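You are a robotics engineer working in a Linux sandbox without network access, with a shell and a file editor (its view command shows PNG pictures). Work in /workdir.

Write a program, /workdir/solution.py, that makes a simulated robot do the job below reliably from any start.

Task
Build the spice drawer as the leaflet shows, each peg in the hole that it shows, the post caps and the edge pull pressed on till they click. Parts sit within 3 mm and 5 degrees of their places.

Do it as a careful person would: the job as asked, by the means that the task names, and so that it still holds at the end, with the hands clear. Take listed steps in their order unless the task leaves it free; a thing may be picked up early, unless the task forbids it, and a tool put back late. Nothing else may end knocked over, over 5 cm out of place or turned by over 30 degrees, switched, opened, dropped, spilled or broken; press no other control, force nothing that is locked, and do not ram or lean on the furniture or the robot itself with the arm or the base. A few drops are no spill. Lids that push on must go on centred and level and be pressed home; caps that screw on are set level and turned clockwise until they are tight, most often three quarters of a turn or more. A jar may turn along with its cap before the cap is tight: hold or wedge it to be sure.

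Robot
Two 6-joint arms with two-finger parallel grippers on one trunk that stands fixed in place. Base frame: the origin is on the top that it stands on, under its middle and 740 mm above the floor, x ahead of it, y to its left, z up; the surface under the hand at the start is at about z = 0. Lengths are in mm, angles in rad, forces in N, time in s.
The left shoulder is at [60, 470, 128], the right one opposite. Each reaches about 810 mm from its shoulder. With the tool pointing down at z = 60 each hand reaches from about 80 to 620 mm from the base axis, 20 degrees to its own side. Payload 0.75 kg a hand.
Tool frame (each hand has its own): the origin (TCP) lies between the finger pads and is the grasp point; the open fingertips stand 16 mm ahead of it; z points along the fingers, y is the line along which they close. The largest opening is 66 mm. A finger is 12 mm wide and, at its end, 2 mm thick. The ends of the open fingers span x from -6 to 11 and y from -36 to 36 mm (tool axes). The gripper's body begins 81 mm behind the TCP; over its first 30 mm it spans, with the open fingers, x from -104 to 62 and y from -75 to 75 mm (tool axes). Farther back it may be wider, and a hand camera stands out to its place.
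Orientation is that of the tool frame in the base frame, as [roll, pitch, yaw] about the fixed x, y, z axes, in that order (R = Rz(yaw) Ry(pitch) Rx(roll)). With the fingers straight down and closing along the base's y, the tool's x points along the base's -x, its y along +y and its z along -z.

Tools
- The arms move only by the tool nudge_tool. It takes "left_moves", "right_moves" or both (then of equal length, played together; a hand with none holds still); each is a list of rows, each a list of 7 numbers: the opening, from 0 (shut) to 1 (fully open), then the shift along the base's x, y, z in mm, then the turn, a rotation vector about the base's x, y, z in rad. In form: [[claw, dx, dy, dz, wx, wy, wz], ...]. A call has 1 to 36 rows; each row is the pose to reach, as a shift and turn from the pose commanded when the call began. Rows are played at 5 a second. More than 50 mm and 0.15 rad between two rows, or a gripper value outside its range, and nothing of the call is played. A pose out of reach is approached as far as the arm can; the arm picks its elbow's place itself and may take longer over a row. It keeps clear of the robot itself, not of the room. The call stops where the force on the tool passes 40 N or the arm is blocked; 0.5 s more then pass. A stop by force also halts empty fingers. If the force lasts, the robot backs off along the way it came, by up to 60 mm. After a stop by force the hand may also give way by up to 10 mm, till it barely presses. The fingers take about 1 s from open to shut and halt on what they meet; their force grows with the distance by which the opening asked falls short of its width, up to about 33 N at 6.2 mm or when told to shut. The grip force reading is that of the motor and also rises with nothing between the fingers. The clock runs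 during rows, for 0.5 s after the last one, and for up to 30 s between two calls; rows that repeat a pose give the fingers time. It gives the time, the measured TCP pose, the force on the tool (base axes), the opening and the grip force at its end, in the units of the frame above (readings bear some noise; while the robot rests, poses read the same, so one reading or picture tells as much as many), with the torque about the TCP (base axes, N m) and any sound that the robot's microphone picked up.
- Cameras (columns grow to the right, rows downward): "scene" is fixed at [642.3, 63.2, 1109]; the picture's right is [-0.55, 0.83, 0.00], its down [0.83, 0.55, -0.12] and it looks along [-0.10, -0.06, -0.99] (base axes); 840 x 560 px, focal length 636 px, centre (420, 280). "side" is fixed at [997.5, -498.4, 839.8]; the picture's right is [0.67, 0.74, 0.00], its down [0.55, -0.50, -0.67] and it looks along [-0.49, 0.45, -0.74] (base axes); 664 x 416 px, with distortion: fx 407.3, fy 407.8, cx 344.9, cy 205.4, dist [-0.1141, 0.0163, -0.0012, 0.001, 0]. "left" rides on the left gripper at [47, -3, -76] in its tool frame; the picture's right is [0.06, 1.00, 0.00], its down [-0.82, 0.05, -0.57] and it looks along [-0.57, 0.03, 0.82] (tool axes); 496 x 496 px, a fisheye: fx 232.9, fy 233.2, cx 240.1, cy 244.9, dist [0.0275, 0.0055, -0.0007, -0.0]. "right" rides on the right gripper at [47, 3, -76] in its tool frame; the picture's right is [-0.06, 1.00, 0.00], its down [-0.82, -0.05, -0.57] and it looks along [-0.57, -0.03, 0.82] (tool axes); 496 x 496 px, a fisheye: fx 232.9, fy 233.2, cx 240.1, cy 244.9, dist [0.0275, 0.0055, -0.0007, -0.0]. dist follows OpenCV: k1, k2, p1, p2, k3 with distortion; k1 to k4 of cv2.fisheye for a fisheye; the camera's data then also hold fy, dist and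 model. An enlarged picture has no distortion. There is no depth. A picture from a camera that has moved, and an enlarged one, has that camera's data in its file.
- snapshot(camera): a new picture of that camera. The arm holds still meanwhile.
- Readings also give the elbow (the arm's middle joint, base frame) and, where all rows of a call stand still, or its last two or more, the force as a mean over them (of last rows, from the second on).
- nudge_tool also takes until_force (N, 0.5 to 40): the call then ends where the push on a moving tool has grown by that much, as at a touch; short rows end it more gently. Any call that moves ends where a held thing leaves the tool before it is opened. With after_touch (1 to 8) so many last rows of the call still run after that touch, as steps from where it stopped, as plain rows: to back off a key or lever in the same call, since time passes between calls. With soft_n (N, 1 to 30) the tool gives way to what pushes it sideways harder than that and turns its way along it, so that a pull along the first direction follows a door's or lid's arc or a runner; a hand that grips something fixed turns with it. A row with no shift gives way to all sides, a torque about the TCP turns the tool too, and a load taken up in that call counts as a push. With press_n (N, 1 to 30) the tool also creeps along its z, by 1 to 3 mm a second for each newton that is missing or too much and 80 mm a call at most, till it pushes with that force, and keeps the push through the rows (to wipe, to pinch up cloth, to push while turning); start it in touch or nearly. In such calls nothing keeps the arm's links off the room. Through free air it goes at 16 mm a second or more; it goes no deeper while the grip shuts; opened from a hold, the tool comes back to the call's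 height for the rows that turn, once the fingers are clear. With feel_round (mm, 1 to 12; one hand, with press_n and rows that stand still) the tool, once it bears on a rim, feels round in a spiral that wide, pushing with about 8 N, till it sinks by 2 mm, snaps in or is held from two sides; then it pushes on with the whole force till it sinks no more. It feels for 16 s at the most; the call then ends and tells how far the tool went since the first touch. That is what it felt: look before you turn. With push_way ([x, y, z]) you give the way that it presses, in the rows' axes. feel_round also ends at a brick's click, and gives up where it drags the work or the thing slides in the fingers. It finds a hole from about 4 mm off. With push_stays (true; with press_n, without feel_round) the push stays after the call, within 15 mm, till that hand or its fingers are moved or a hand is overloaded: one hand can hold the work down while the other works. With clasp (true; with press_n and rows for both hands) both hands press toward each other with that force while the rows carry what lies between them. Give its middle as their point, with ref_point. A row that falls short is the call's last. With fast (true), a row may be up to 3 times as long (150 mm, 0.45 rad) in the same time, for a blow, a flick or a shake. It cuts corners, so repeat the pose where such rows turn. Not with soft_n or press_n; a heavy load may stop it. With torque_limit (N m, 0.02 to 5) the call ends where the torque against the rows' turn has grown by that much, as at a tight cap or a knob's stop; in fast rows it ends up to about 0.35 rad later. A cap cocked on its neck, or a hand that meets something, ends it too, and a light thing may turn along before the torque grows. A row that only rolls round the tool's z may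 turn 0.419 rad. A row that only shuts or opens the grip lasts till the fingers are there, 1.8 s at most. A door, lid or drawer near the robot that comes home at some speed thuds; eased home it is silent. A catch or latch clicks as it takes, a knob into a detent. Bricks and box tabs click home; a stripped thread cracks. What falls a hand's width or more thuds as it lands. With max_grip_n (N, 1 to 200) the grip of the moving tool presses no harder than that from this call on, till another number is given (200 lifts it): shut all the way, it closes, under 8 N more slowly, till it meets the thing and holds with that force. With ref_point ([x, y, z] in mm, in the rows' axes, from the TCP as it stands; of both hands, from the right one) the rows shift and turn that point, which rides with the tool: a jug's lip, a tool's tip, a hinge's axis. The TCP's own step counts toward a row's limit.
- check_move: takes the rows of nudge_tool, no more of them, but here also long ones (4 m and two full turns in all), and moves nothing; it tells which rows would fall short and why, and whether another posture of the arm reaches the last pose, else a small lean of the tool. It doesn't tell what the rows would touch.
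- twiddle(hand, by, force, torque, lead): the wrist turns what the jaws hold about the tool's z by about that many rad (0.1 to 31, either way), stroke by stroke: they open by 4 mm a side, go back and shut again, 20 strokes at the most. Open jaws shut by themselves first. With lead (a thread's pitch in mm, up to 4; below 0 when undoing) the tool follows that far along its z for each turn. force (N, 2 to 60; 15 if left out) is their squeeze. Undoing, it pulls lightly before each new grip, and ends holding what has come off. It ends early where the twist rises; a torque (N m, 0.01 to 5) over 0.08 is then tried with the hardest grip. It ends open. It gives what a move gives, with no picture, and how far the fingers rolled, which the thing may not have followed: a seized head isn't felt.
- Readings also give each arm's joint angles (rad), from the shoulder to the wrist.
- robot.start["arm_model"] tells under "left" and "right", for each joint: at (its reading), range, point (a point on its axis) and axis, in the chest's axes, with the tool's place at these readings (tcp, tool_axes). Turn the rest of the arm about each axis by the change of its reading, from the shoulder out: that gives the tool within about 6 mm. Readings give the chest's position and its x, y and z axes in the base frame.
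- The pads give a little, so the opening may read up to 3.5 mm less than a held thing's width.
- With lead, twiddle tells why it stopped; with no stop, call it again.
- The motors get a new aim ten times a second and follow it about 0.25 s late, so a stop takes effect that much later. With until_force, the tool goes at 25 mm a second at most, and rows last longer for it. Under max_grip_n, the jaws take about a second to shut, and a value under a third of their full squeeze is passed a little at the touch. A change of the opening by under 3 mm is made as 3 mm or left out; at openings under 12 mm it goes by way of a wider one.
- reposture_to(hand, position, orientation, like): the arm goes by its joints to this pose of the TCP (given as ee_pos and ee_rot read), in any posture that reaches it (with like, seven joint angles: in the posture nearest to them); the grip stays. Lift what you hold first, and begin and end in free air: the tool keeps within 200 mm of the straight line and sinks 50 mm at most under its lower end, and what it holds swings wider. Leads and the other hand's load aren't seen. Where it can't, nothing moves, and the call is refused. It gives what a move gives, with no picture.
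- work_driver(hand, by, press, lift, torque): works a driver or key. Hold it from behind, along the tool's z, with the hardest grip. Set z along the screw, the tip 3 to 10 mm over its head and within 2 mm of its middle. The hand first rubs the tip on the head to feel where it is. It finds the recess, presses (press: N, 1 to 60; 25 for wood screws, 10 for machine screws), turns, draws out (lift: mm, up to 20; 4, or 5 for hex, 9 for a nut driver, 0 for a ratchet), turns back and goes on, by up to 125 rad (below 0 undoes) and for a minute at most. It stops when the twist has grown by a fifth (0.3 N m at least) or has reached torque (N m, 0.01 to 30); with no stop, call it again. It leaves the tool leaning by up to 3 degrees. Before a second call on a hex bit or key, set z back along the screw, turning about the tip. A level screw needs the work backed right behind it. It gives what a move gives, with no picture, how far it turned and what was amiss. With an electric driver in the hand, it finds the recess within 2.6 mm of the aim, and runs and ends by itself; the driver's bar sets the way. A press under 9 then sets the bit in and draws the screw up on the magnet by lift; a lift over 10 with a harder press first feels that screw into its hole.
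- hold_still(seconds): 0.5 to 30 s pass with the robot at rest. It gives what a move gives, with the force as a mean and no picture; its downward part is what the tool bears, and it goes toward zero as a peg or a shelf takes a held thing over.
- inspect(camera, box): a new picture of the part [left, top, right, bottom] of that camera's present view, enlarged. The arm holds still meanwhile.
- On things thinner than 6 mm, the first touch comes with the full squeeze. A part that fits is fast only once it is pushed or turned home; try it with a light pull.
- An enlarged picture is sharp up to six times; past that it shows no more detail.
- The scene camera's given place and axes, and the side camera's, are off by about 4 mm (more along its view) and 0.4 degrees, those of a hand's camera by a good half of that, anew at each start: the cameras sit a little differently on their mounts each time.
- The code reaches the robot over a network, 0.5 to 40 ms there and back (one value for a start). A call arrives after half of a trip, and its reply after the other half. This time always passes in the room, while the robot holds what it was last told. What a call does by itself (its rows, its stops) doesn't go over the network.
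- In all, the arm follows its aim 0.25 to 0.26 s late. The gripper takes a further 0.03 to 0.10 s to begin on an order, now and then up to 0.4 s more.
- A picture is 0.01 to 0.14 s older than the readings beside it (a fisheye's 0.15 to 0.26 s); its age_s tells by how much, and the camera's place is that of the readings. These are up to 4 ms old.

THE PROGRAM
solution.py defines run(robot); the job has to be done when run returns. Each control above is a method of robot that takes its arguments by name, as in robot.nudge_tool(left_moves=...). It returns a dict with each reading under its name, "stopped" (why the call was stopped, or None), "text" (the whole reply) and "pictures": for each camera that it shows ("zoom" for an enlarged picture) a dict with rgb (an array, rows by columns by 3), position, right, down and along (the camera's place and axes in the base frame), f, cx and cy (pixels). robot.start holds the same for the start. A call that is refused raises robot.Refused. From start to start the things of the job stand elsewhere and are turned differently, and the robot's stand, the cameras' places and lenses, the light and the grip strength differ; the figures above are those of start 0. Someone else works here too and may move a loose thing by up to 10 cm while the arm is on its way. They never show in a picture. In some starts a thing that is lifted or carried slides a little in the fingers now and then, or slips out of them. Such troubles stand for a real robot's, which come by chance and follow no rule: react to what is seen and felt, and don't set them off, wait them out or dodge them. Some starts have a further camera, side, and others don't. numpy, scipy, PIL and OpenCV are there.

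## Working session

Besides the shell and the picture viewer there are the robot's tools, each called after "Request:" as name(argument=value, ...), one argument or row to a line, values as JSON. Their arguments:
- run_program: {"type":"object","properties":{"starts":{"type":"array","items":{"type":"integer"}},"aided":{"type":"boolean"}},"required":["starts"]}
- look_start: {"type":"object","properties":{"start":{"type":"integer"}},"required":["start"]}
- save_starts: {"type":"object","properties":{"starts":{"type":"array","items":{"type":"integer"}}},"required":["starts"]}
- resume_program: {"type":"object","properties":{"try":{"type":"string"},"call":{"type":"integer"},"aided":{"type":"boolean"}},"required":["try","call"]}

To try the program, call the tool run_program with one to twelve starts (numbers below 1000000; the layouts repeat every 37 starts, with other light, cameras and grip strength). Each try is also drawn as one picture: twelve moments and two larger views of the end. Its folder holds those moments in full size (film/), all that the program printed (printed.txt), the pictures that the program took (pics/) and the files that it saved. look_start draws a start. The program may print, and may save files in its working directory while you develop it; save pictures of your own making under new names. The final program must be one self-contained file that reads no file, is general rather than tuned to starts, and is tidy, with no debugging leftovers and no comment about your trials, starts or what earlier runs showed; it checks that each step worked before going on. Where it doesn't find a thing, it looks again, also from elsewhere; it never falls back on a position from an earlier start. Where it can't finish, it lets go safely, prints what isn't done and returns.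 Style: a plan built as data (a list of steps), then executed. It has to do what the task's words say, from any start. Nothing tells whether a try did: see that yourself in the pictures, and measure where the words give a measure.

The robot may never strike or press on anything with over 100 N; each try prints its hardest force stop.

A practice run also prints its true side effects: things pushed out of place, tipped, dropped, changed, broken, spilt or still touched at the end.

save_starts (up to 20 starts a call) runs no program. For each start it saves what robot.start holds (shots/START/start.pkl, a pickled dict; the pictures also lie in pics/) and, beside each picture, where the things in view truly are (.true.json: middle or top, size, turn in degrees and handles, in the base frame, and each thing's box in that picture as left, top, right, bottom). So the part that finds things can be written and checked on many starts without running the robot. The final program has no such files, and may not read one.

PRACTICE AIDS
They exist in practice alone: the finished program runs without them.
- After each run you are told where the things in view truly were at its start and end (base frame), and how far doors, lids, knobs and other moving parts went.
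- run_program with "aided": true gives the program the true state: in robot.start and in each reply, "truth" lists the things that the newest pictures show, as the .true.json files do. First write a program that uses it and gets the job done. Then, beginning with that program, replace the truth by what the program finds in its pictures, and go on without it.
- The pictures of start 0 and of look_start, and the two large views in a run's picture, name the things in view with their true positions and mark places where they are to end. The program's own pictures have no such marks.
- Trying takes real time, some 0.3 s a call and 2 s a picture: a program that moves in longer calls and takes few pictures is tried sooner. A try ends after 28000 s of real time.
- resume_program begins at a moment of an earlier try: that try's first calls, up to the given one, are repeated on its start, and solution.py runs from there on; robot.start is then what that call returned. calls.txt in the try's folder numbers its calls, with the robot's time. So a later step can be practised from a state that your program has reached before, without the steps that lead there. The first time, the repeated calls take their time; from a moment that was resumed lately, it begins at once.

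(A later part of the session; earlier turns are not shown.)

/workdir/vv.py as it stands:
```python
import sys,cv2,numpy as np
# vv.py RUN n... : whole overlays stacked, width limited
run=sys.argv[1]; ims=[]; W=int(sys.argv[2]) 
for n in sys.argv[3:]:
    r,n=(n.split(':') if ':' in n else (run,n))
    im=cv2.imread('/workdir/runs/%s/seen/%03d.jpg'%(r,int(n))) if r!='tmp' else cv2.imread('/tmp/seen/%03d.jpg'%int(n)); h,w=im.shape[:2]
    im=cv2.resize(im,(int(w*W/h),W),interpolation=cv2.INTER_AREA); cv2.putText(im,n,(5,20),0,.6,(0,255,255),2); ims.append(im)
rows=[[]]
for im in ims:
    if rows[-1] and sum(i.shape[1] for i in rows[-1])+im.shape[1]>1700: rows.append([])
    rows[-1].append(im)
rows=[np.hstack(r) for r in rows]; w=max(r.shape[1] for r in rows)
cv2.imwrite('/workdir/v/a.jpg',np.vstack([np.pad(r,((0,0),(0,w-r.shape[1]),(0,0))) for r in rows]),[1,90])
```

View /workdir/v/a.jpg

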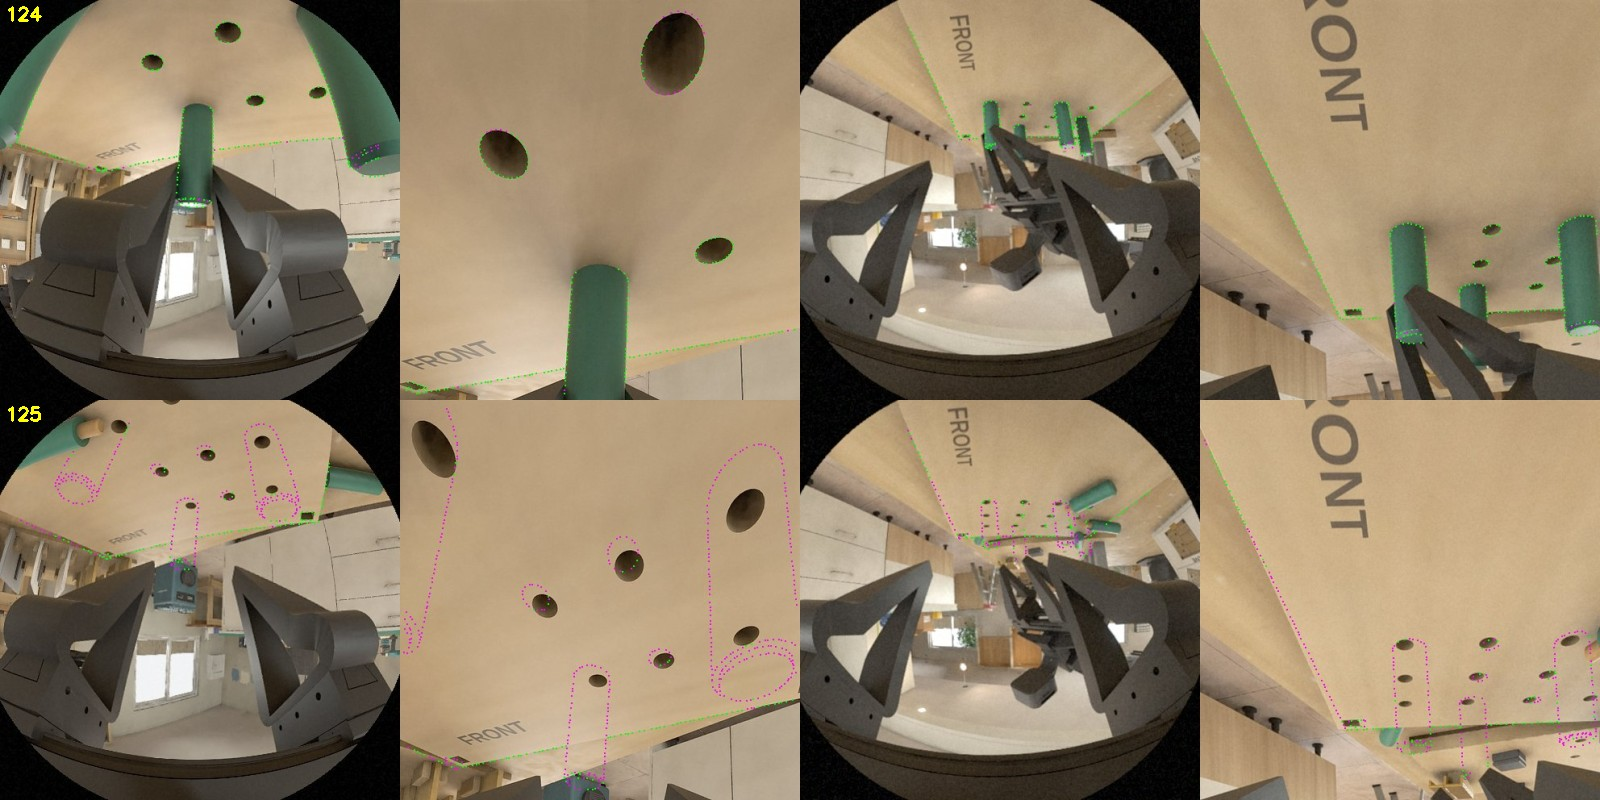

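```bash
cd /workdir && cat t8.py rp.py sub.py bd.sh; cat src/fit.py; grep -n "FRONT\|RIB_HEIGHT\|def ribs\|def panel\|^LONG\|^BACK\|^RIBBED" src/shapes.py
```

```text
from rp import *
import re
out=[]
for f in sorted(glob.glob('runs/05[67]*/log.txt')+glob.glob('runs/06[04]*/log.txt')):
    run=f[:-8]; k=0
    for m in re.finditer(r'#(\d+) (hand [lr] (?![lr] )|size up).*?(oak|back|ribbed|long) (0\.\d+)/\d+ \[',open(f).read()):
        n=int(m.group(1)); p='%s/seen/%03d.pkl'%(run,n)
        if not os.path.exists(p): continue
        d=pickle.load(open(p,'rb'))
        for i in d['free']:
            name,T,h,fit=d['things'][i]
            if h is None and abs(T[2,2])<0.5 and k<4 and not fit: out.append((run,n,name,m.group(2)[:4])); k+=1
pickle.dump(out,open('/tmp/flat.pkl','wb')); print(len(out)); print([(r[5:],n,a[:3],b[0]) for r,n,a,b in out])
"""offline replay of from_hand dumps"""
import os,sys,glob,hashlib,pickle,json
os.environ['DEVLOG']='/tmp/devlog.txt'; os.environ['DEVPIC']='/tmp/seen'
for _f in 'geo cam shapes fit find kinds plan arm cell survey carry work main devhooks'.split():
    exec(compile(open(f'/workdir/src/{_f}.py').read(),f'/workdir/src/{_f}.py','exec'))
np.set_printoptions(precision=1, suppress=True, linewidth=200)
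def pic_index(run):
    f=run+'/index.pkl'
    if not os.path.exists(f):
        pickle.dump({hashlib.md5(np.ascontiguousarray(cv2.imread(p)[...,::-1]).tobytes()).hexdigest():p for p in glob.glob(run+'/pics/*.png')},open(f,'wb'))
    return pickle.load(open(f,'rb'))
def case(run,n):
    run=glob.glob('/workdir/runs/%s*'%run)[0] if not os.path.isdir(run) else run
    cell,d=restore(None,'%s/seen/%03d.pkl'%(run,n)); ix=pic_index(run); views=[]
    for v in d['views']:
        w=View.__new__(View); w.camera=d.get('hand'); w.__dict__.update(v); w.rgb=np.ascontiguousarray(cv2.imread(ix[v['rgb']])[...,::-1]); views.append(w)
    T=cell.things
    cell.last_views=views
    return cell,list(zip(views[::2],views[1::2])),{T[i]:s for i,s in d['free'].items()},[T[i] for i in d['used']],globals().get(d.get('offsets'))
def cases(run): return sorted(int(os.path.basename(p)[:3]) for p in glob.glob('/workdir/runs/%s*/seen/*.pkl'%run))
def residuals(sight,body,view,reach=4):
    """edge points (body frame), outward-signed misses in mm, ok mask"""
    P,D=sight.outline(body,view,3); X,uv,n=sight.normals(body,view,P,D); pl,st=sight.steps(view,uv,n,reach)
    G=np.stack([((view.project(X+0.05*e)-uv)*n).sum(1)/0.05 for e in np.eye(3)],1)@sight.in_camera(body,view)[:3,:3]
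    return P,D,G,pl,st
def sub(f,a,b,n=1):
    f='/workdir/src/'+f+'.py'; s=open(f).read(); assert a in s,(f,a); open(f,'w').write(s.replace(a,b) if n==0 else s.replace(a,b,n))
def cut(f,a,b,new):
    f='/workdir/src/'+f+'.py'; s=open(f).read(); i=s.index(a); j=s.index(b,i) if b else len(s); open(f,'w').write(s[:i]+new+s[j:])
#!/bin/bash
# dev build: bd.sh RUNFILE [RESUME_PKL] [LAST]
cd /workdir; { cat src/{geo,cam,shapes,fit,find,kinds,plan,arm,cell,survey,carry,work,main,devhooks}.py; echo "RESUME='$2'; LAST=${3:-99}"; cat exp/$1.py; } > solution.py; python3 -m py_compile solution.py


# ---------------------------------------------------------------- fitting shapes to pictures

class Body:
    """A shape or a camera at a pose, which is in the frame of its carrier if it rides with a camera.
    sigma, if given, frees the pose in a fit: its spread along and about the axes of pivot."""

    def __init__(self, shape, T, sigma=None, used=True, pivot=SAME, carrier=None):
        self.shape, self.T, self.used, self.pivot, self.carrier = shape, squared_up(T), used, squared_up(pivot), carrier
        self.sigma = None if sigma is None else np.r_[sigma[:3], np.array(sigma[3:]) * DEG]
        self.score, self.count, self.spread = 0.0, 0, None

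    @property
    def placed(self):
        return self.T if self.carrier is None else self.carrier.T @ self.T

    def moved(self, d):
        return squared_up(self.T @ self.pivot @ small_pose(d) @ inv(self.pivot))

    def offset(self, start):
        return as_vector(inv(start @ self.pivot) @ self.T @ self.pivot)


class Sight:
    """Pictures, each with the body that stands for its camera, and the bodies in them."""

    def __init__(self, views, bodies):
        self.views, self.bodies, self.cameras = views, bodies, list(dict.fromkeys(views.values()))

    @property
    def free(self):
        return [b for b in self.cameras + self.bodies if b.sigma is not None]

    def in_camera(self, body, view):
        return inv(self.views[view].T) @ body.placed

    def outline(self, body, view, spacing=4.0):
        """The body's edge points that this view should show, and their directions, in the body's frame."""
        C = self.in_camera(body, view)
        edges = body.shape.edges(inv(C)[:3, 3])
        X, D = apply(C, edges.points), edges.directions
        uv = view.project(X)
        along = norm(view.project(X + 0.5 * D @ C[:3, :3].T) - uv) * 2
        keep = view.inside(uv, 4) & (X[:, 2] > 10) & (along * norm(X) > 0.15 * view.f)
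        keep &= (np.arange(len(X)) * 0.618034) % 1 < along * edges.spacing / spacing
        P, D, X = (edges.points + edges.inset)[keep], D[keep], X[keep]
        seen = np.ones(len(P), bool)
        for other in self.bodies:
            if seen.any():
                B = inv(self.in_camera(other, view))
                seen[seen] = ~other.shape.hides(B[:3, 3], apply(B, X[seen]))
        return P[seen], D[seen]

    def normals(self, body, view, P, D):
        C = self.in_camera(body, view)
        X = apply(C, P)
        uv = view.project(X)
        t = view.project(X + 0.2 * D @ C[:3, :3].T) - uv
        t /= np.maximum(norm(t)[:, None], 1e-9)
        return X, uv, np.c_[-t[:, 1], t[:, 0]]

    @staticmethod
    def steps(view, uv, n, reach):
        """For each point the three clearest steps in colour across its edge: offsets in pixels and strengths."""
        s = np.arange(-reach - 2, reach + 2.1, 0.5 if reach < 5 else 1.0)
        t = np.c_[n[:, 1], -n[:, 0]]
        spots = uv[:, None, None] + s[None, :, None, None] * n[:, None, None] + np.array([-2, 0, 2])[None, None, :, None] * t[:, None, None]
        profile = sample(view.smooth(0.9), spots).mean(2)
        k = int(round(1 / (s[1] - s[0])))
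        g = np.linalg.norm(profile[:, 2 * k:] - profile[:, :-2 * k], axis=2)
        a, b, c = g[:, :-2], g[:, 1:-1], g[:, 2:]
        peak = np.where((b > a) & (b >= c), b, 0)
        place = s[k + 1:-k - 1] + (s[1] - s[0]) * 0.5 * (a - c) / np.minimum(a - 2 * b + c, -1e-9) * (peak > 0)
        best = np.argsort(-peak, 1)[:, :3]
        return np.take_along_axis(place, best, 1), np.take_along_axis(peak, best, 1)

    def matches(self, reach):
        """For each used body in each view: its edge points, their pixels and normals, and the steps near them."""
        for body, view in itertools.product([b for b in self.bodies if b.used], self.views):
            P, D = self.outline(body, view)
            if len(P):
                _, uv, n = self.normals(body, view, P, D)
                yield (body, view, P, uv, n) + self.steps(view, uv, n, reach)

    def refine(self, reaches=(10, 6, 3, 2), starts=None):
        """Moves the free poses till the edges lie on the steps in the pictures; gives the share that does."""
        free = self.free
        starts = starts or [b.T.copy() for b in free]
        slot = {b: slice(6 * i, 6 * i + 6) for i, b in enumerate(free)}
        prior = np.concatenate([1 / b.sigma ** 2 for b in free])
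        for reach in reaches:
            matches = list(self.matches(reach))
            for width in (0.6 * reach, 0.45 * reach, 0.35 * reach):
                H = np.diag(prior)
                g = -prior * np.concatenate([b.offset(s) for b, s in zip(free, starts)])
                for body, view, P, uv, n, place, strength in matches:
                    X = apply(self.in_camera(body, view), P)
                    now = view.project(X)
                    miss = place - ((now - uv) * n).sum(1)[:, None]
                    like = ramp(strength, FAINT, CLEAR) * (1 + np.minimum(strength, 0.3)) / (1 + (miss / width) ** 2) ** 2
                    pick = like.argmax(1)[:, None]
                    w, r = np.take_along_axis(like, pick, 1)[:, 0], np.take_along_axis(miss, pick, 1)[:, 0]
                    G = np.stack([((view.project(X + 0.05 * e) - now) * n).sum(1) / 0.05 for e in np.eye(3)], 1)
                    w /= (PIXEL_NOISE ** 2 + (SHAPE_NOISE * norm(G)) ** 2) * (3 + len(P) / INDEPENDENT_EDGES)
                    J = np.zeros((len(P), len(prior)))
                    for mover, sign in ((body, 1), (body.carrier, 1), (self.views[view], -1)):
                        if mover in slot:
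                            F = self.in_camera(mover, view) @ mover.pivot
                            A = sign * G @ F[:3, :3]
                            J[:, slot[mover]] += np.c_[A, np.cross(apply(inv(F), X), A)]
                    H += (J.T * w) @ J
                    g += (J.T * w) @ r
                step = np.linalg.solve(H, g)
                for b in free:
                    b.T = b.moved(step[slot[b]])
        for b in free:
            b.spread = np.linalg.inv(H)[slot[b], slot[b]]
        return self.rate()

    def rate(self):
        """Gives each body the share of its edge points that lie on a step, and returns that share over all.
        Cameras that show a fair number of points count alike."""
        tally = np.zeros((len(self.bodies), len(self.cameras), 2))
        for body, view, P, _, _, place, strength in self.matches(3):
            hits = (ramp(strength, FAINT, CLEAR) * np.exp(-(place / 1.5) ** 2)).max(1)
            tally[self.bodies.index(body), self.cameras.index(self.views[view])] += hits.sum(), len(P)

        def share(hits, counts):
            return (hits / np.maximum(counts, 100)).sum() / max(np.minimum(counts / 100, 1).sum(), 1e-9)

        for body, (hits, counts) in zip(self.bodies, tally.transpose(0, 2, 1)):
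            body.score, body.count = share(hits, counts), counts.sum()
        return share(*tally.sum(0).T)

    def search(self, mover, offsets, views, bodies, slack=2, keep=3):
        """The few poses of mover, out of many offsets from its pose, at which the bodies' edges lie best on the pictures'."""
        score, outlines = np.zeros(len(offsets)), {}

        def pixels(view, X, offsets):
            F = self.in_camera(mover, view) @ mover.pivot
            moves = pose(offsets[:, :3], Rotation.from_rotvec(offsets[:, 3:]).as_matrix())
            moves = F @ (inv(moves) if mover is self.views[view] else moves) @ inv(F)
            return view.project(X @ moves[:, :3, :3].transpose(0, 2, 1) + moves[:, None, :3, 3])

        turns, which = np.unique(np.round(offsets[:, 3:] / (6 * DEG)), axis=0, return_inverse=True)
        for view in views:
            edges = [(self.in_camera(body, view), *self.outline(body, view, 6.0)) for body in bodies]
            X, ahead = (np.vstack([apply(C, P + step * D) for C, P, D in edges]) for step in (0, 0.2))
            if len(X) < 8:
                continue
            some = np.linspace(0, len(X) - 1, min(len(X), 260)).astype(int)
            along = np.subtract(*(pixels(view, points[some], np.c_[0 * turns, turns * 6 * DEG]) for points in (ahead, X)))
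            bins, maps = np.round(np.arctan2(along[..., 0], -along[..., 1]) / (np.pi / 8)).astype(int) % 8, edge_maps(view, slack)
            for batch in np.array_split(np.arange(len(offsets)), 1 + len(offsets) // 1500):
                uv = pixels(view, X[some], offsets[batch]).round().astype(np.int32)
                value = maps[bins[which.ravel()[batch]], np.clip(uv[..., 1], 0, view.height - 1), np.clip(uv[..., 0], 0, view.width - 1)]
                score[batch] += np.where(view.inside(uv), value, 0.15).sum(1)
            outlines[view] = X[some[::10]]
        if not outlines:
            return []
        score *= 1 - 0.08 * ((offsets / np.maximum(np.abs(offsets).max(0), 1e-9)) ** 2).max(1)
        best, found = offsets[np.argsort(-score)[:300]], []
        looks = np.concatenate([pixels(view, X, best) for view, X in outlines.items()], 1)
        for i, look in enumerate(looks):
            if len(found) < keep and all(np.abs(look - looks[j]).max() > 3 * slack + 2 for j in found):
                found.append(i)
        return [mover.moved(best[i]) for i in found]

    def best_of(self, mover, poses, reaches=(8, 4, 2)):
        """Refines from each of the poses for mover and keeps the likeliest outcome; gives its share of edges on steps."""
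        free = self.free
        starts, best = [b.T.copy() for b in free], None
        for T in poses or [mover.T]:
            for b, s in zip(free, starts):
                b.T = s.copy()
            mover.T = T.copy()
            merit = self.refine(reaches, starts) - 0.02 * sum(np.log1p((b.offset(s) / b.sigma) ** 2).sum() for b, s in zip(free, starts))
            if best is None or merit > best[0]:
                best = merit, [(b.T, b.spread) for b in free]
        for b, (T, spread) in zip(free, best[1]):
            b.T, b.spread = T, spread
        return self.rate()

    def only(self, mover, bodies, poses):
        """As best_of, but freeing the mover alone and going by these bodies alone; its own pose is tried too."""
        everything = self.cameras + self.bodies
        before = [(b.sigma, b.used) for b in everything]
        for b in everything:
            b.sigma, b.used = b.sigma if b is mover else None, b in bodies
        share = self.best_of(mover, poses + [mover.T], (6, 3, 2))
        for b, state in zip(everything, before):
            b.sigma, b.used = state
        return share


FAINT, CLEAR, PIXEL_NOISE, SHAPE_NOISE, INDEPENDENT_EDGES = 0.02, 0.07, 0.5, 0.12, 10


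def edge_maps(view, slack):
    """For eight directions, how clear an edge facing that way is within slack pixels of each pixel."""
    key = ("edges", slack)
    if key not in view.cache:
        image = view.smooth(1.1)
        gx, gy = cv2.Sobel(image, cv2.CV_32F, 1, 0, ksize=1), cv2.Sobel(image, cv2.CV_32F, 0, 1, ksize=1)
        xx, xy, yy = (gx * gx).sum(2), (gx * gy).sum(2), (gy * gy).sum(2)
        disc = cv2.getStructuringElement(cv2.MORPH_ELLIPSE, (2 * slack + 1, 2 * slack + 1))
        maps = []
        for a in np.arange(8) * np.pi / 8:
            c, s = np.float32(np.cos(a)), np.float32(np.sin(a))
            across = np.sqrt(np.maximum(c * c * xx + 2 * c * s * xy + s * s * yy, 0))
            along = np.sqrt(np.maximum(s * s * xx - 2 * c * s * xy + c * c * yy, 0))
            clear = np.clip((across - 2 * along - FAINT) / (1.5 * CLEAR), 0, 1)
            maps.append(cv2.GaussianBlur(cv2.dilate(clear, disc), (0, 0), 0.4 * slack + 0.3))
        view.cache[key] = np.array(maps)
    return view.cache[key]


def offset_grid(*axes):
    """All offsets on a grid; each axis is 0 or (reach, step), in mm for the first three and degrees for the rest."""
    ticks = [np.zeros(1) if a == 0 else np.arange(-np.ceil(a[0] / a[1]), np.ceil(a[0] / a[1]) + 0.5) * a[1] for a in axes]
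    return np.stack(np.meshgrid(*ticks), -1).reshape(-1, 6) * [1, 1, 1, DEG, DEG, DEG]
179:def panel(length, height, ribs=()):
184:    return [box(x + d - 2, x + d + 2, face, face + 5, 0.5, RIB_HEIGHT) for x in places for d in (-5.5, 5.5)]
187:RIB_HEIGHT, POST_HEIGHT, NOTCH_HEIGHT = 52.0, 80.0, 67.5
210:FRONT = Shape([box(-116.5, 116.5, -8, 8, 0, NOTCH_HEIGHT), box(-116.5, -41, -8, 8, NOTCH_HEIGHT, 70), box(41, 116.5, -8, 8, NOTCH_HEIGHT, 70),
212:BACK, RIBBED, PLAIN = panel(245, 70, [0]), panel(205, 70, [-35, 35]), panel(205, 70)
213:LONG, SHORT = panel(204, 54, [-37.5, 32.5]), panel(121, 54)
```

```bash
cd /workdir && sed -n 1,215p src/shapes.py; grep -n "marks" runs/0[56]*/log.txt | grep -v "cap\|post" | cut -c1-120 | head -40; du -sh runs; df -h /workdir | tail -1
```

```text
# ---------------------------------------------------------------- shapes

def box(x0, x1, y0, y1, z0, z1):
    return [[min(x0, x1), min(y0, y1), min(z0, z1)], [max(x0, x1), max(y0, y1), max(z0, z1)]]


def square(half, z0, z1, x=0.0, y=0.0):
    return box(x - half, x + half, y - half, y + half, z0, z1)


def corners_of(b):
    return np.array([(x, y, z) for x in np.array(b)[:, 0] for y in np.array(b)[:, 1] for z in np.array(b)[:, 2]])


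def around(point, size):
    return np.asarray(point) + corners_of(square(size, -size, size))


class Blocks:
    """Boxes in space, for clearance: their poses (in a stack of n, or stacks of such) and half sizes."""

    def __init__(self, T, half):
        self.T, self.half = T, half

    @classmethod
    def of(cls, boxes, margin=0.0):
        boxes = np.array(boxes, float).reshape(-1, 2, 3)
        return cls(pose(boxes.mean(1)), (boxes[:, 1] - boxes[:, 0]) / 2 + margin)

    @classmethod
    def joined(cls, parts):
        return cls(np.concatenate([p.T for p in parts], -3), np.concatenate([p.half for p in parts]))

    def at(self, T, margin=0.0):
        return Blocks(T[..., None, :, :] @ self.T, self.half + margin)

    def clearance(self, fixed, most=10.0):
        """For each stack, the least distance to the fixed blocks (a lower bound, counted up to most)."""
        stacks = self.T.reshape((-1, len(self.half), 4, 4))
        least, back, radius = np.full(len(stacks), most), inv(fixed.T), norm(self.half)
        for first in range(0, len(stacks), 200):
            T = stacks[first:first + 200]
            centres = (T[..., :, 3].reshape(-1, 4) @ back[:, :3].reshape(-1, 4).T).reshape(len(T), len(radius), -1, 3)
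            k, i, j = np.nonzero(norm(np.maximum(np.abs(centres) - fixed.half, 0)) < radius[:, None] + most)
            R, t, a, b = back[j, :3, :3] @ T[k, i, :3, :3], centres[k, i, j], fixed.half[j], self.half[i]
            A, one, two = np.abs(R), [1, 2, 0], [2, 0, 1]
            faces = np.maximum((np.abs(t) - a - (A * b[:, None]).sum(2)).max(1),
                               (np.abs((R * t[..., None]).sum(1)) - b - (A * a[..., None]).sum(1)).max(1))
            edges = (np.abs(t[:, two, None] * R[:, one] - t[:, one, None] * R[:, two]) - a[:, one, None] * A[:, two]
                     - a[:, two, None] * A[:, one] - b[:, None, one] * A[..., two] - b[:, None, two] * A[..., one] - 1e-3)
            np.minimum.at(least, first + k, np.maximum(faces, (edges / np.sqrt(1 + 1e-9 - R ** 2)).max((1, 2))))
        return least.reshape(self.T.shape[:-3])


@dataclass
class Edges:
    """Points on edges: their directions and spacing, and how far from the sharp corner a rounded edge shows."""
    points: np.ndarray
    directions: np.ndarray
    spacing: np.ndarray
    inset: np.ndarray


class Shape:
    """A solid of boxes, each with its edges rounded by a radius, and of upright rods (radius, z0, z1),
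    with round (x, y, z, r) and square (x, y, z, half) holes. Edges below floor are left out."""

    def __init__(self, boxes=(), rods=(), round_holes=(), square_holes=(), rounding=0.0, spacing=1.0, floor=-np.inf):
        self.boxes, self.rods = np.array(boxes, float).reshape(-1, 2, 3), list(rods)
        self.spacing, self.floor = spacing, floor
        lines = list(self._box_edges(np.broadcast_to(rounding, len(self.boxes))))
        for x, y, z, r in list(round_holes) + [(0, 0, z, r) for r, z0, z1 in rods for z in (z0, z1)]:
            a = np.arange(0, 2 * np.pi, min(spacing / r, 0.4))
            lines.append((np.c_[x + r * np.cos(a), y + r * np.sin(a), z + 0 * a], np.c_[np.cos(a), np.sin(a), 0 * a], UP, 0.0))
        for (x, y, z, h), R in itertools.product(square_holes, rot_z(np.arange(4) * np.pi / 2)[:, :3, :3]):
            t = np.linspace(-0.8 * h, 0.8 * h, max(5, int(2 * h / spacing)))
            lines.append((np.c_[t, h + 0 * t, 0 * t] @ R.T + [x, y, z], -R[:, 1], UP, 0.0))
        rows = np.vstack([np.hstack([np.broadcast_to(column, line[0].shape) for column in line]) for line in lines])
        rows = rows[rows[:, 2] > floor].reshape(-1, 4, 3)
        self.points, self.faces, self.rounding = rows[:, 0], rows[:, 1:3], rows[:, 3]
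        self.directions = np.cross(rows[:, 1], rows[:, 2])
        solids = np.array(list(self.boxes) + [square(r, z0, z1) for r, z0, z1 in rods])
        self.blocks, self.bounds = Blocks.of(solids), np.array([solids.min((0, 1)), solids.max((0, 1))])
        ring = np.exp(1j * np.arange(12) * np.pi / 6)
        self.hulls = [corners_of(b) for b in self.boxes]
        self.hulls += [np.array([(r * p.real, r * p.imag, z) for p in ring for z in (z0, z1)]) for r, z0, z1 in rods]
        self.corners, self.middle = np.vstack(self.hulls), self.bounds.mean(0)
        self.weight = 7e-6 * np.prod(2 * self.blocks.half, 1).sum()

    def contains(self, P):
        inside = ((P[:, None] > self.boxes[:, 0]) & (P[:, None] < self.boxes[:, 1])).all(2).any(1)
        for r, z0, z1 in self.rods:
            inside |= (np.hypot(P[:, 0], P[:, 1]) < r) & (P[:, 2] > z0) & (P[:, 2] < z1)
        return inside

    def _box_edges(self, roundings):
        """For each edge of each box: its points that stand out, the normals of its two faces, and its radius."""
        E = np.eye(3)
        for (corners, radius), k, a, b in itertools.product(zip(self.boxes, roundings), range(3), (0, 1), (0, 1)):
            i, j = (k + 1) % 3, (k + 2) % 3
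            count = max(1, int((corners[1, k] - corners[0, k]) / self.spacing))
            t = corners[0, k] + (np.arange(count) + 0.5) / count * (corners[1, k] - corners[0, k])
            P = t[:, None] * E[k] + corners[a, i] * E[i] + corners[b, j] * E[j]
            filled = sum(self.contains(P + 0.02 * (s * E[i] + u * E[j])).astype(int) for s in (-1, 1) for u in (-1, 1))
            yield P[filled == 1], (2 * a - 1) * E[i], (2 * b - 1) * E[j], radius

    def edges(self, eye):
        """The edges, and the rods' outlines, as seen from eye."""
        facing = np.einsum("nkj,nj->nk", self.faces, eye - self.points)
        mix = np.where((facing > 0).all(1, keepdims=True), 1.0, np.abs(facing[:, ::-1]) + 1e-9)
        inset = self.rounding * np.einsum("nk,nkj->nj", mix / norm(mix)[:, None] - 1, self.faces)
        P, D = [self.points], [self.directions]
        for r, z0, z1 in self.rods:
            z = np.arange(max(z0, self.floor) + 0.5, z1, self.spacing)
            spread = np.arccos(min(1.0, r / max(np.hypot(eye[0], eye[1]), 1e-6)))
            for a in np.arctan2(eye[1], eye[0]) + np.array([-spread, spread]):
                P.append(np.c_[r * np.cos(a) + 0 * z, r * np.sin(a) + 0 * z, z])
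                D.append(np.tile(UP, (len(z), 1)))
        P, D = np.vstack(P), np.vstack(D)
        return Edges(P, D, np.full(len(P), self.spacing), np.vstack([inset, np.zeros((len(P) - len(inset), 3))]))

    def hides(self, eye, P):
        """Which points the shape hides from eye; a box with the eye inside it hides nothing."""
        d = P - eye
        d[np.abs(d) < 1e-9] = 1e-9
        hidden = np.zeros(len(P), bool)

        def crosses(boxes, d):
            a, b = (boxes[None, :, 0] + 0.03 - eye) / d[:, None], (boxes[None, :, 1] - 0.03 - eye) / d[:, None]
            return (np.maximum(np.minimum(a, b).max(2), 0) < np.minimum(np.maximum(a, b).min(2), 1)).any(1)

        near = crosses(self.bounds[None], d)
        d = d[near]
        if len(d):
            hit = crosses(self.boxes[((eye < self.boxes[:, 0]) | (eye > self.boxes[:, 1])).any(1)], d)
            for r, z0, z1 in self.rods:
                a, b = (d[:, :2] ** 2).sum(1), d[:, :2] @ eye[:2]
                root = np.sqrt(np.maximum(b * b - a * (eye[:2] @ eye[:2] - (r - 0.05) ** 2), 0))
                s, u = (z0 + 0.03 - eye[2]) / d[:, 2], (z1 - 0.03 - eye[2]) / d[:, 2]
                hit |= np.maximum((-b - root) / a, np.maximum(np.minimum(s, u), 0)) < np.minimum((-b + root) / a, np.minimum(np.maximum(s, u), 1))
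            hidden[near] = hit
        return hidden


class Group:
    """Shapes that move as one, each at its pose in the group's frame."""

    def __init__(self, members):
        self.members = [(shape, T, inv(T)) for shape, T in members]
        self.hulls = [apply(T, hull) for shape, T in members for hull in shape.hulls]
        self.corners = np.vstack(self.hulls)
        self.middle = (self.corners.min(0) + self.corners.max(0)) / 2

    def edges(self, eye):
        parts = [(T, shape.edges(apply(back, eye))) for shape, T, back in self.members]
        columns = zip(*[(apply(T, e.points), e.directions @ T[:3, :3].T, e.spacing, e.inset @ T[:3, :3].T) for T, e in parts])
        return Edges(*map(np.concatenate, columns))

    def hides(self, eye, P):
        return np.any([shape.hides(apply(back, eye), apply(back, P)) for shape, _, back in self.members], 0)


class Lines:
    """Straight edges that hide nothing."""

    def __init__(self, segments):
        self.points = np.vstack([np.linspace(a, b, int(norm(np.subtract(b, a)) / 0.5)) for a, b in segments])
        self.directions = np.vstack([np.tile(unit(np.subtract(b, a)), (int(norm(np.subtract(b, a)) / 0.5), 1)) for a, b in segments])

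    def edges(self, eye):
        return Edges(self.points, self.directions, np.full(len(self.points), 0.5), 0 * self.points)

    def hides(self, eye, P):
        return np.zeros(len(P), bool)


def panel(length, height, ribs=()):
    return Shape([box(-length / 2, length / 2, -3, 3, 0, height)] + rib_pairs(ribs, 3))


def rib_pairs(places, face):
    return [box(x + d - 2, x + d + 2, face, face + 5, 0.5, RIB_HEIGHT) for x in places for d in (-5.5, 5.5)]


RIB_HEIGHT, POST_HEIGHT, NOTCH_HEIGHT = 52.0, 80.0, 67.5
BOARD_TOP, TRAY_TOP, RACK_TOP = 22.0, 19.0, 9.0
SOCKETS = [(x, y) for x in (-108, 108) for y in (-128, 128)]
HOLES = [(x, y) for x in (-66, -22, 22, 66) for y in (30, 64, 98)]
TRAY_ROW = (-81, -27, 27, 81)
RACK_SLOTS = [(-150, 8.7)] + [(x, 3.6) for x in (-100, -50, 0, 50, 100)]

BOTTOM = Shape([box(-120, 120, -140, 140, -14.8, 0)], round_holes=[(x, y, 0, 4.75) for x, y in HOLES],
               square_holes=[(x, y, 0, 6.3) for x, y in SOCKETS])
TRAY = Shape([box(-135, 135, -110, 110, -14, 0)], round_holes=[(-30, y, 0, 4.75) for y in TRAY_ROW],
             square_holes=[(-100, y, 0, 6.3) for y in TRAY_ROW])
RACK = Shape([box(-175, 125, -110, 110, -9, 0)] + [box(x + s * half, x + s * (half + 8), y - 19.6, y + 19.6, 0, 19.6)
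                                                    for x, half in RACK_SLOTS for y in (-75, 75) for s in (-1, 1)])
LEAFLET = Shape([box(-3, 0, -210, 210, 0, 300)], spacing=2.0)
PEG = Shape(rods=[(8.9, 0, 53.3), (7.35, 53.3, 55), (4.45, -11.2, 0)], spacing=0.5)
POST = Shape([box(-5, 11, -11, 5, 0, 80), box(-11, -5, -11, -3.5, 0, 80), box(-11, -3.5, 3.5, 11, 0, 80), box(3.5, 11, 5, 11, 0, 80),
              square(5.7, -13.7, 0)], spacing=0.5)
POST_SLOTS = Lines([[(x, y, z) for z in (3, 77)] for lip in (-3.5, 3.5) for x, y in ((-11.05, lip), (lip, 11.05))])
CAP = Shape([square(14.25, 0.03, 4), square(14.25, -8.1, -0.03)], rounding=(1.0, 0.4), spacing=0.5)
CAP_HOLLOW = Lines([[apply(rot_z(k * np.pi / 2), (x, 11.5, -8.15)) for x in (-10, 10)] for k in range(4)])
PULL = Shape([box(x0, x1, -40, 40, z0, z1) for x0, x1, z0, z1 in [(-11.2, 11.17, 0.03, 2.6), (11.23, 29.4, 0.03, 2.6), (-11.2, -8.5, -9.8, -0.03),
                                                                  (8.5, 11.2, -9.8, -0.03), (27, 29.4, -6, -0.03)]], rounding=0.5, spacing=0.5)
PULL_SEAM = Lines([[(x, y, z) for y in (-37, 37)] for x, z in ((11.2, 2.65), (8.5, -9.85), (11.2, -9.85))])
FRONT = Shape([box(-116.5, 116.5, -8, 8, 0, NOTCH_HEIGHT), box(-116.5, -41, -8, 8, NOTCH_HEIGHT, 70), box(41, 116.5, -8, 8, NOTCH_HEIGHT, 70),
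               box(-122.5, 122.5, -3, 3, 0, 65)] + rib_pairs([0], 8))
BACK, RIBBED, PLAIN = panel(245, 70, [0]), panel(205, 70, [-35, 35]), panel(205, 70)
LONG, SHORT = panel(204, 54, [-37.5, 32.5]), panel(121, 54)
runs/051_start77/log.txt:19:  marks oak front panel [58.7 46.3]
runs/051_start77/log.txt:488:  marks ribbed side panel [33.8 18.6]
runs/051_start77/log.txt:591:  marks oak front panel [100.  49.]
runs/051_start77/log.txt:596:  marks oak front panel [99.1 67.2]
runs/051_start77/log.txt:666:  marks back panel [-1.2  0.1]
runs/051_start77/log.txt:718:  marks long divider [25.5 -9.3]
runs/051_start78/log.txt:22:  marks oak front panel [ -0.  -15.7]
runs/051_start78/log.txt:466:  marks ribbed side panel [31.5 17.3]
runs/051_start78/log.txt:576:  marks oak front panel [15.8 -2.8]
runs/051_start78/log.txt:626:  marks back panel [  5.7 -14.1]
runs/051_start78/log.txt:678:  marks long divider [26.4  2.8]
runs/051_start79/log.txt:508:  marks ribbed side panel [ 25.4 -16.2]
runs/051_start79/log.txt:602:  marks oak front panel [ 7.2 -4.3]
runs/051_start79/log.txt:647:  marks back panel [17.6 -8.3]
runs/051_start79/log.txt:691:  marks long divider [39.  -1.8]
runs/051_start81/log.txt:18:  marks oak front panel [-0.  24.4]
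runs/051_start81/log.txt:638:  marks ribbed side panel [35.7 41.1]
runs/051_start81/log.txt:731:  marks oak front panel [12.4 -7.3]
runs/051_start81/log.txt:789:  marks back panel [ 8.1 -7.5]
runs/051_start81/log.txt:855:  marks long divider [48.4 12.2]
runs/051_start82/log.txt:19:  marks oak front panel [ 10.7 -10.6]
runs/051_start82/log.txt:568:  marks ribbed side panel [30.2 -8. ]
runs/051_start82/log.txt:656:  marks oak front panel [ 8.2 -7.4]
runs/051_start82/log.txt:844:  marks back panel [  7.9 -11.4]
runs/051_start82/log.txt:890:  marks long divider [ 30.2 -14.7]
runs/051_start83/log.txt:488:  marks ribbed side panel [31.5 15.4]
runs/051_start83/log.txt:691:  marks oak front panel [4.8 4.4]
runs/051_start83/log.txt:735:  marks back panel [11.9 -6.8]
runs/051_start83/log.txt:797:  marks long divider [ 1.4 -2.1]
runs/051_start84/log.txt:506:  marks ribbed side panel [27.7  9.9]
runs/051_start84/log.txt:617:  marks oak front panel [ 23.7 -12. ]
runs/051_start84/log.txt:666:  marks back panel [29.1 -8.2]
runs/051_start84/log.txt:734:  marks long divider [36.6 22.5]
runs/051_start85/log.txt:457:  marks ribbed side panel [14.6  2.1]
runs/051_start85/log.txt:593:  marks oak front panel [23.4 -8.4]
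runs/051_start85/log.txt:640:  marks back panel [ 9.  -7.9]
runs/051_start85/log.txt:684:  marks long divider [ 71.4 -17.5]
runs/051_start87/log.txt:21:  marks oak front panel [ 2.6 -5. ]
runs/051_start87/log.txt:403:  marks ribbed side panel [35.6 -7.1]
runs/051_start87/log.txt:497:  marks oak front panel [ 23.6 -14.4]
19G	runs
/dev/vda        252G   21G   61G  25% /
```

```bash
cd /workdir && grep -n "marks oak\|size up oak" runs/0[56][6704]*/log.txt | cut -c1-170 | head -50; grep -n "oak" runs/064_start151/log.txt | cut -c1-220 | head -30;  ./py vv.py 064_start151 480 176 177 187 188
```

```text
runs/056_start92/log.txt:25:  marks oak front panel [24.2 -3.5 15.3 -0. ]
runs/056_start92/log.txt:54:  #34 size up oak 0.80/499 [-0.2 -0.1 -1.2 -0.  -0.6 -0. ] err[ 1.2 -5.2  1.6]
runs/056_start93/log.txt:503:  marks oak front panel [ -0.  -20.9  -0.   -5.2]
runs/056_start93/log.txt:506:  #307 size up oak 0.52/342 [  0.1   4.8 -20.3 -14.8 -38.6  -1.7] err[ -9.3  -9.6 -17.4]
runs/056_start93/log.txt:515:  marks oak front panel [ -0.  -10.5  -0.9  -4.2]
runs/056_start93/log.txt:518:  #317 size up oak 0.62/366 [-0.1  5.4  3.7 -8.7  1.8  2.2] err[-27.4 -17.1 -15.7]
runs/056_start93/log.txt:552:  marks oak front panel [-0.  -4.8 -0.5 -6.4]
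runs/056_start93/log.txt:555:  #346 size up oak 0.61/324 [ 1.8  1.6 -0.2 -3.4  4.3  2.3] err[-27.6 -13.4 -13.3]
runs/056_start93/log.txt:589:  marks oak front panel [ -0.  -17.9  -0.  -17.6]
runs/056_start93/log.txt:592:  #375 size up oak 0.49/357 [  0.2   0.8 -16.3   3.4   3.2   0.1] err[ -9.6 -11.4 -21.2]
runs/056_start93/log.txt:601:  marks oak front panel [ -0.  -21.9  -0.  -10. ]
runs/056_start93/log.txt:604:  #385 size up oak 0.51/323 [-0.7  0.9 -4.9 -2.   2.2  1. ] err[-17.9 -19.2 -31. ]
runs/056_start93/log.txt:608:  marks oak front panel [-1.  18.9 -1.4 12. ]
runs/056_start93/log.txt:611:  #390 size up oak 0.52/275 [-3.8 -1.  21.2 -1.7  3.5 -0.9] err[-21.8 -10.  -17.3]
runs/056_start93/log.txt:620:  marks oak front panel [ -0.  -16.8  -0.  -17.7]
runs/056_start93/log.txt:623:  #400 size up oak 0.50/281 [ -4.3   2.6  -3.6 -14.9 -11.5  -1. ] err[-15.2 -19.5 -30.3]
runs/056_start93/log.txt:629:  marks oak front panel [ 3.  -9.3  2.  -6.8]
runs/056_start93/log.txt:632:  #407 size up oak 0.55/318 [ -1.6   2.5 -51.5  -5.7  -5.4   1.7] err[-19.6 -10.4   6.3]
runs/056_start93/log.txt:641:  marks oak front panel [ -0.  -21.7  -0.   -3.3]
runs/056_start93/log.txt:644:  #417 size up oak 0.49/287 [ 0.5 -1.5  3.2  7.  -6.7 -3.7] err[-21.3 -13.2 -38.4]
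runs/056_start93/log.txt:657:  marks oak front panel [ -0.  -22.   -0.  -10.9]
runs/056_start93/log.txt:660:  #431 size up oak 0.51/247 [-0.5  0.3  6.6  2.  -3.2 -1.4] err[-22.  -22.6 -41.2]
runs/056_start93/log.txt:669:  marks oak front panel [ -0.5 -10.4  -0.  -11.8]
runs/056_start93/log.txt:704:  marks oak front panel [ -0.  -16.7  -0.  -17.1]
runs/056_start93/log.txt:707:  #469 size up oak 0.47/291 [ -1.3   2.6   0.9 -17.1 -26.3  -1.6] err[-14.9 -19.4 -35.7]
runs/056_start93/log.txt:716:  marks oak front panel [ -0.  -21.5  -0.   -9.7]
runs/056_start93/log.txt:719:  #479 size up oak 0.53/260 [  2.6   4.1  -5.8 -29.3 -26.3  -0.9] err[-13.3 -15.3 -31.8]
runs/056_start93/log.txt:723:  marks oak front panel [-0.8 19.3 -1.8  9.9]
runs/056_start93/log.txt:726:  #484 size up oak 0.49/327 [-0.3 -1.9  3.   0.9 -1.6 -1.9] err[-22.7  10.6 -12.8]
runs/056_start93/log.txt:735:  marks oak front panel [-0.  -4.8 -0.4 -4. ]
runs/056_start93/log.txt:738:  #494 size up oak 0.62/386 [-1.   1.9 -4.7 -1.7  1.1  0.9] err[-27.5 -13.8  -8. ]
runs/056_start93/log.txt:741:  marks oak front panel [13.1 -5.3 -2.9  1.4]
runs/056_start93/log.txt:774:  marks oak front panel [-0.  -4.1 -0.6 -4.5]
runs/056_start93/log.txt:777:  #524 size up oak 0.64/416 [  1.6   3.8 -22.9  -2.8   6.3   2.6] err[-18.5  -7.1   6.7]
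runs/056_start93/log.txt:780:  marks oak front panel [24.  -1.6  3.8 -0. ]
runs/056_start93/log.txt:813:  marks oak front panel [ -0.  -18.9  -0.  -18.2]
runs/056_start93/log.txt:816:  #554 size up oak 0.46/353 [ -2.9   0.8 -11.5 -12.2  -6.5   1.5] err[-13.  -18.8 -24.5]
runs/056_start93/log.txt:825:  marks oak front panel [ -0.  -13.   -0.  -18.7]
runs/056_start93/log.txt:828:  #564 size up oak 0.53/326 [-0.3  0.4 -3.  -2.2  1.7  0.9] err[-14.5 -19.7 -33.3]
runs/056_start93/log.txt:832:  marks oak front panel [-0.   4.   1.1  0.8]
runs/056_start93/log.txt:835:  #569 size up oak 0.55/220 [-0.7  3.7 24.1  4.3  5.8 -4.3] err[  7.1 -29.3 -20. ]
runs/056_start93/log.txt:869:  marks oak front panel [ -0.  -14.8  -0.  -16.8]
runs/056_start93/log.txt:872:  #598 size up oak 0.46/383 [-0.6  0.3 -2.6 -2.4  3.2  1.4] err[-15.  -16.2 -32.8]
runs/056_start93/log.txt:881:  marks oak front panel [ -0.  -14.7  -0.   -4. ]
runs/056_start93/log.txt:884:  #608 size up oak 0.47/342 [ -2.5   3.2 -13.4 -21.8 -16.5  -0.7] err[-14.3 -12.6 -22.3]
runs/056_start93/log.txt:888:  marks oak front panel [ 0.2  3.1 -0.5  1.9]
runs/056_start93/log.txt:891:  #613 size up oak 0.47/282 [-1.  -1.4 20.7 -3.2  4.1  0.2] err[-14.8 -10.6 -14.1]
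runs/056_start93/log.txt:900:  marks oak front panel [ -0.  -18.7  -0.  -17.9]
runs/056_start93/log.txt:903:  #623 size up oak 0.46/389 [-0.4  0.  -2.2 -3.4  3.8  1.9] err[-15.1 -19.8 -33.9]
runs/056_start93/log.txt:909:  marks oak front panel [ 4.  -3.7  4.4 -0.8]
15:  #10 above back 0.90/285 [ 0.1 -0.1 -0.  -0.1  0.   0. ] err[ 2.5  0.8 -0. ] ribbed 0.90/283 [ 0.  -0.2  0.  -0.1  0.   0. ] err[ 2.5  1.2 -0. ] plain 0.96/208 [-0.   0.3  0.   0.2 -0.   0. ] err[1.9 1.5 0. ] long 0.
21:  marks oak front panel [29.3 -0.  19.  -0.1]
50:things ('peg', array([475.3, 304.9,  40.9])) ('peg', array([474.9, 359. ,  40.9])) ('oak front panel', array([ 294.6, -322.2,   11.1])) ('peg', array([481.2, 207. ,  33.1])) ('peg', array([668.6, 174.9,  33.1]))
113:  #53 above cap 0.45/101 [-0.2  1.8  0.  -0.  -0.   0.1] cap 0.53/96 [ 1.2  1.1  0.  -0.   0.   0.1] oak 0.86/392 [-0.2 -0.4  0.   0.   0.  -0. ] err[ 2.4 -0.6  0.1]
147:  #66 above cap 0.55/102 [ 0.   1.2  0.  -0.  -0.  -0. ] cap 0.58/96 [ 0.8  0.2 -0.  -0.  -0.  -0.1] oak 0.86/394 [ 0.1  0.  -0.   0.   0.  -0. ] err[ 2.5 -0.6  0.1]
480:STEP 13 the oak front panel at (108, 0) on the drawer bottom
485:  #176 size up oak 0.82/548 [-0.   0.2  0.7 -0.1 -0.4 -0. ] err[ 2.2 -0.8 -0.5]
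487:  #177 hand r drawer 0.97/19 oak 0.71/929 [-0.5 -0.3 -0.1  0.   0.   0.2] err[ 2.  -0.9 -0. ] camr [ 1.9  2.  -2.2  1.  -0.1 -0.3]
488:  marks oak front panel [54.4 -0.  93.4 -0. ]
489:TROUBLE the oak front panel lies the other way round call 852 
500:  #185 above cap 0.55/102 [-0.   0.3  0.  -0.  -0.   0. ] cap 0.54/96 [ 0.2  0.  -0.  -0.  -0.  -0. ] oak 0.70/398 [ 0.2  0.2 -0.   0.1 -0.   1. ] err[ 4.8 -1.  -0. ]
504:  #187 hand r drawer 0.99/12 oak 0.55/810 [-0.  -0.4 -0.1  0.   0.   0. ] err[ 4.7 -1.4 -0.1] camr [ 1.3  1.4 -2.2  0.8  0.  -0.2]
505:  marks oak front panel [37.4 -0.  46.2  2. ]
506:  #188 hand r drawer 0.90/1 oak 0.64/832 [-0.2 -0.3 -0.   0.3  0.   0. ] err[ 4.5 -1.7 -0.2] camr [-0.5 -2.  -1.8 -0.6  0.2 -0.4]
510:  #189 hand l oak 0.74/470 [ 0.9  0.2 -0.1  0.1 -0.1 -1.1] err[ 2.7  2.8 -0.6]
511:  #190 hand l oak 0.63/502 [-0.8  0.  -0.4 -0.3  0.1  0.2] err[ 1.4  1.5 -0.5]
515:  #191 hand l r drawer 0.82/179 oak 0.63/988 [ 1.5 -0.1 -3.  -0.2  2.2 -0.5] err[-0.5  0.5  1.7] caml [ 0.2 -3.   0.1 -0.7  0.   0.2] camr [ 0.9  0.6  0.6 -0.2 -0.1 -0. ]
516:  marks oak front panel [ 22.7 -16.5]
519:  #192 hand l r drawer 0.79/126 oak 0.68/804 [ 0.1 -0.1 -0.9 -0.3 -0.5 -0.4] err[1.  1.7 0.8] caml [-1.4  0.3  0.2  0.1  0.1  0.2] camr [ 0.2 -0.  -0.3  0.1 -0.1 -0. ]
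525:  #193 hand l r drawer 0.78/128 oak 0.67/802 [ 0.  -0.1 -0.7 -0.5 -0.5 -0.3] err[ 1.6  2.  -0.2] caml [-0.6 -0.6  0.  -0.   0.1  0.1] camr [ 0.1 -0.2  0.2 -0.  -0.1 -0. ]
528:  #194 hand l r drawer 0.79/127 oak 0.64/932 [-1.1 -0.1 -0.9 -0.3 -0.2 -0.2] err[ 0.7  0.8 -1.1] caml [ 0.9  0.3 -0.5 -0.1 -0.1 -0.1] camr [ 0.8 -1.6  0.5 -0.1 -0.1 -0.4]
534:  #195 hand l r drawer 0.76/130 oak 0.66/923 [ 0.5 -0.1  2.1 -0.5 -0.2 -0.4] err[ 0.4  1.6 -0.1] caml [ 0.1 -0.2  0.7  0.2  0.   0. ] camr [-0.7  1.9 -0.4  0.2 -0.1  0.4]
537:  #196 hand l r drawer 0.78/131 oak 0.65/788 [ 0.1 -0.1 -1.5 -0.4  0.3 -0.3] err[ 0.8  1.2 -0.8] caml [ 0.1 -0.3 -0.3 -0.1 -0.1  0. ] camr [ 0.3  0.1 -0.2 -0.   0.  -0. ]
546:  #197 hand l r drawer 0.75/97 oak 0.71/677 [-1.   0.2  0.5 -0.3 -0.4 -0.3] err[ 0.1  1.9 -0.5] caml [-0.1  0.8  0.3  0.3  0.  -0.2] camr [-0.4  0.5  0.3  0.2  0.3  0.1]
549:  #198 hand l r drawer 0.77/246 oak 0.73/670 [-1.1 -0.2 -0.6 -0.3  0.1 -0. ] err[ 0.4  2.  -0.6] caml [ 0.1 -1.1 -0.1  0.1  0.  -0.1] camr [-0.3 -0.3 -0.1 -0.1 -0.1  0. ]
550:  seat oak front panel 0.73/670 [-1.1 -0.2 -0.6 -0.3  0.1 -0. ]
704:  #241 above back 0.86/259 [ 0.1 -0.2  0.   0.   0.  -0. ] err[ 0.1  0.3 -0. ] ribbed 0.95/204 [ 0.1 -0.1 -0.   0.1  0.   0.1] err[ 0.2  0.9 -0. ] plain 0.90/174 [-0.  -0.7  0.  -0.1  0.   0.1] err[-2.1  0.9  0. ] po
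1077:  #341 above back 0.89/202 [ 0.5 -0.1 -0.  -0.   0.  -0. ] err[-0.4  1.  -0. ] ribbed 0.97/189 [ 0.1  0.  -0.   0.   0.   0. ] err[ 1.4  2.  -0. ] plain 0.88/163 [-0.  -0.4  0.  -0.1  0.   0.2] err[-0.6  0.7  0. ] l
1155:  #365 above back 0.88/211 [ 0.3 -0.  -0.  -0.   0.  -0. ] err[ 0.5  1.  -0. ] ribbed 0.97/188 [ 0.2  0.  -0.   0.   0.   0. ] err[ 1.3  1.8 -0. ] plain 0.89/163 [-0.  -0.4  0.  -0.2  0.   0.1] err[-0.7  1.4  0. ] l
1226:  #384 above back 0.87/209 [ 0.4  0.  -0.  -0.   0.  -0. ] err[ 0.4  0.9 -0. ] ribbed 0.97/189 [ 0.1  0.1 -0.   0.   0.   0.1] err[ 1.1  1.6 -0. ] plain 0.89/163 [-0.  -0.5  0.  -0.2  0.   0.1] err[-0.9  1.4  0. ] l
```

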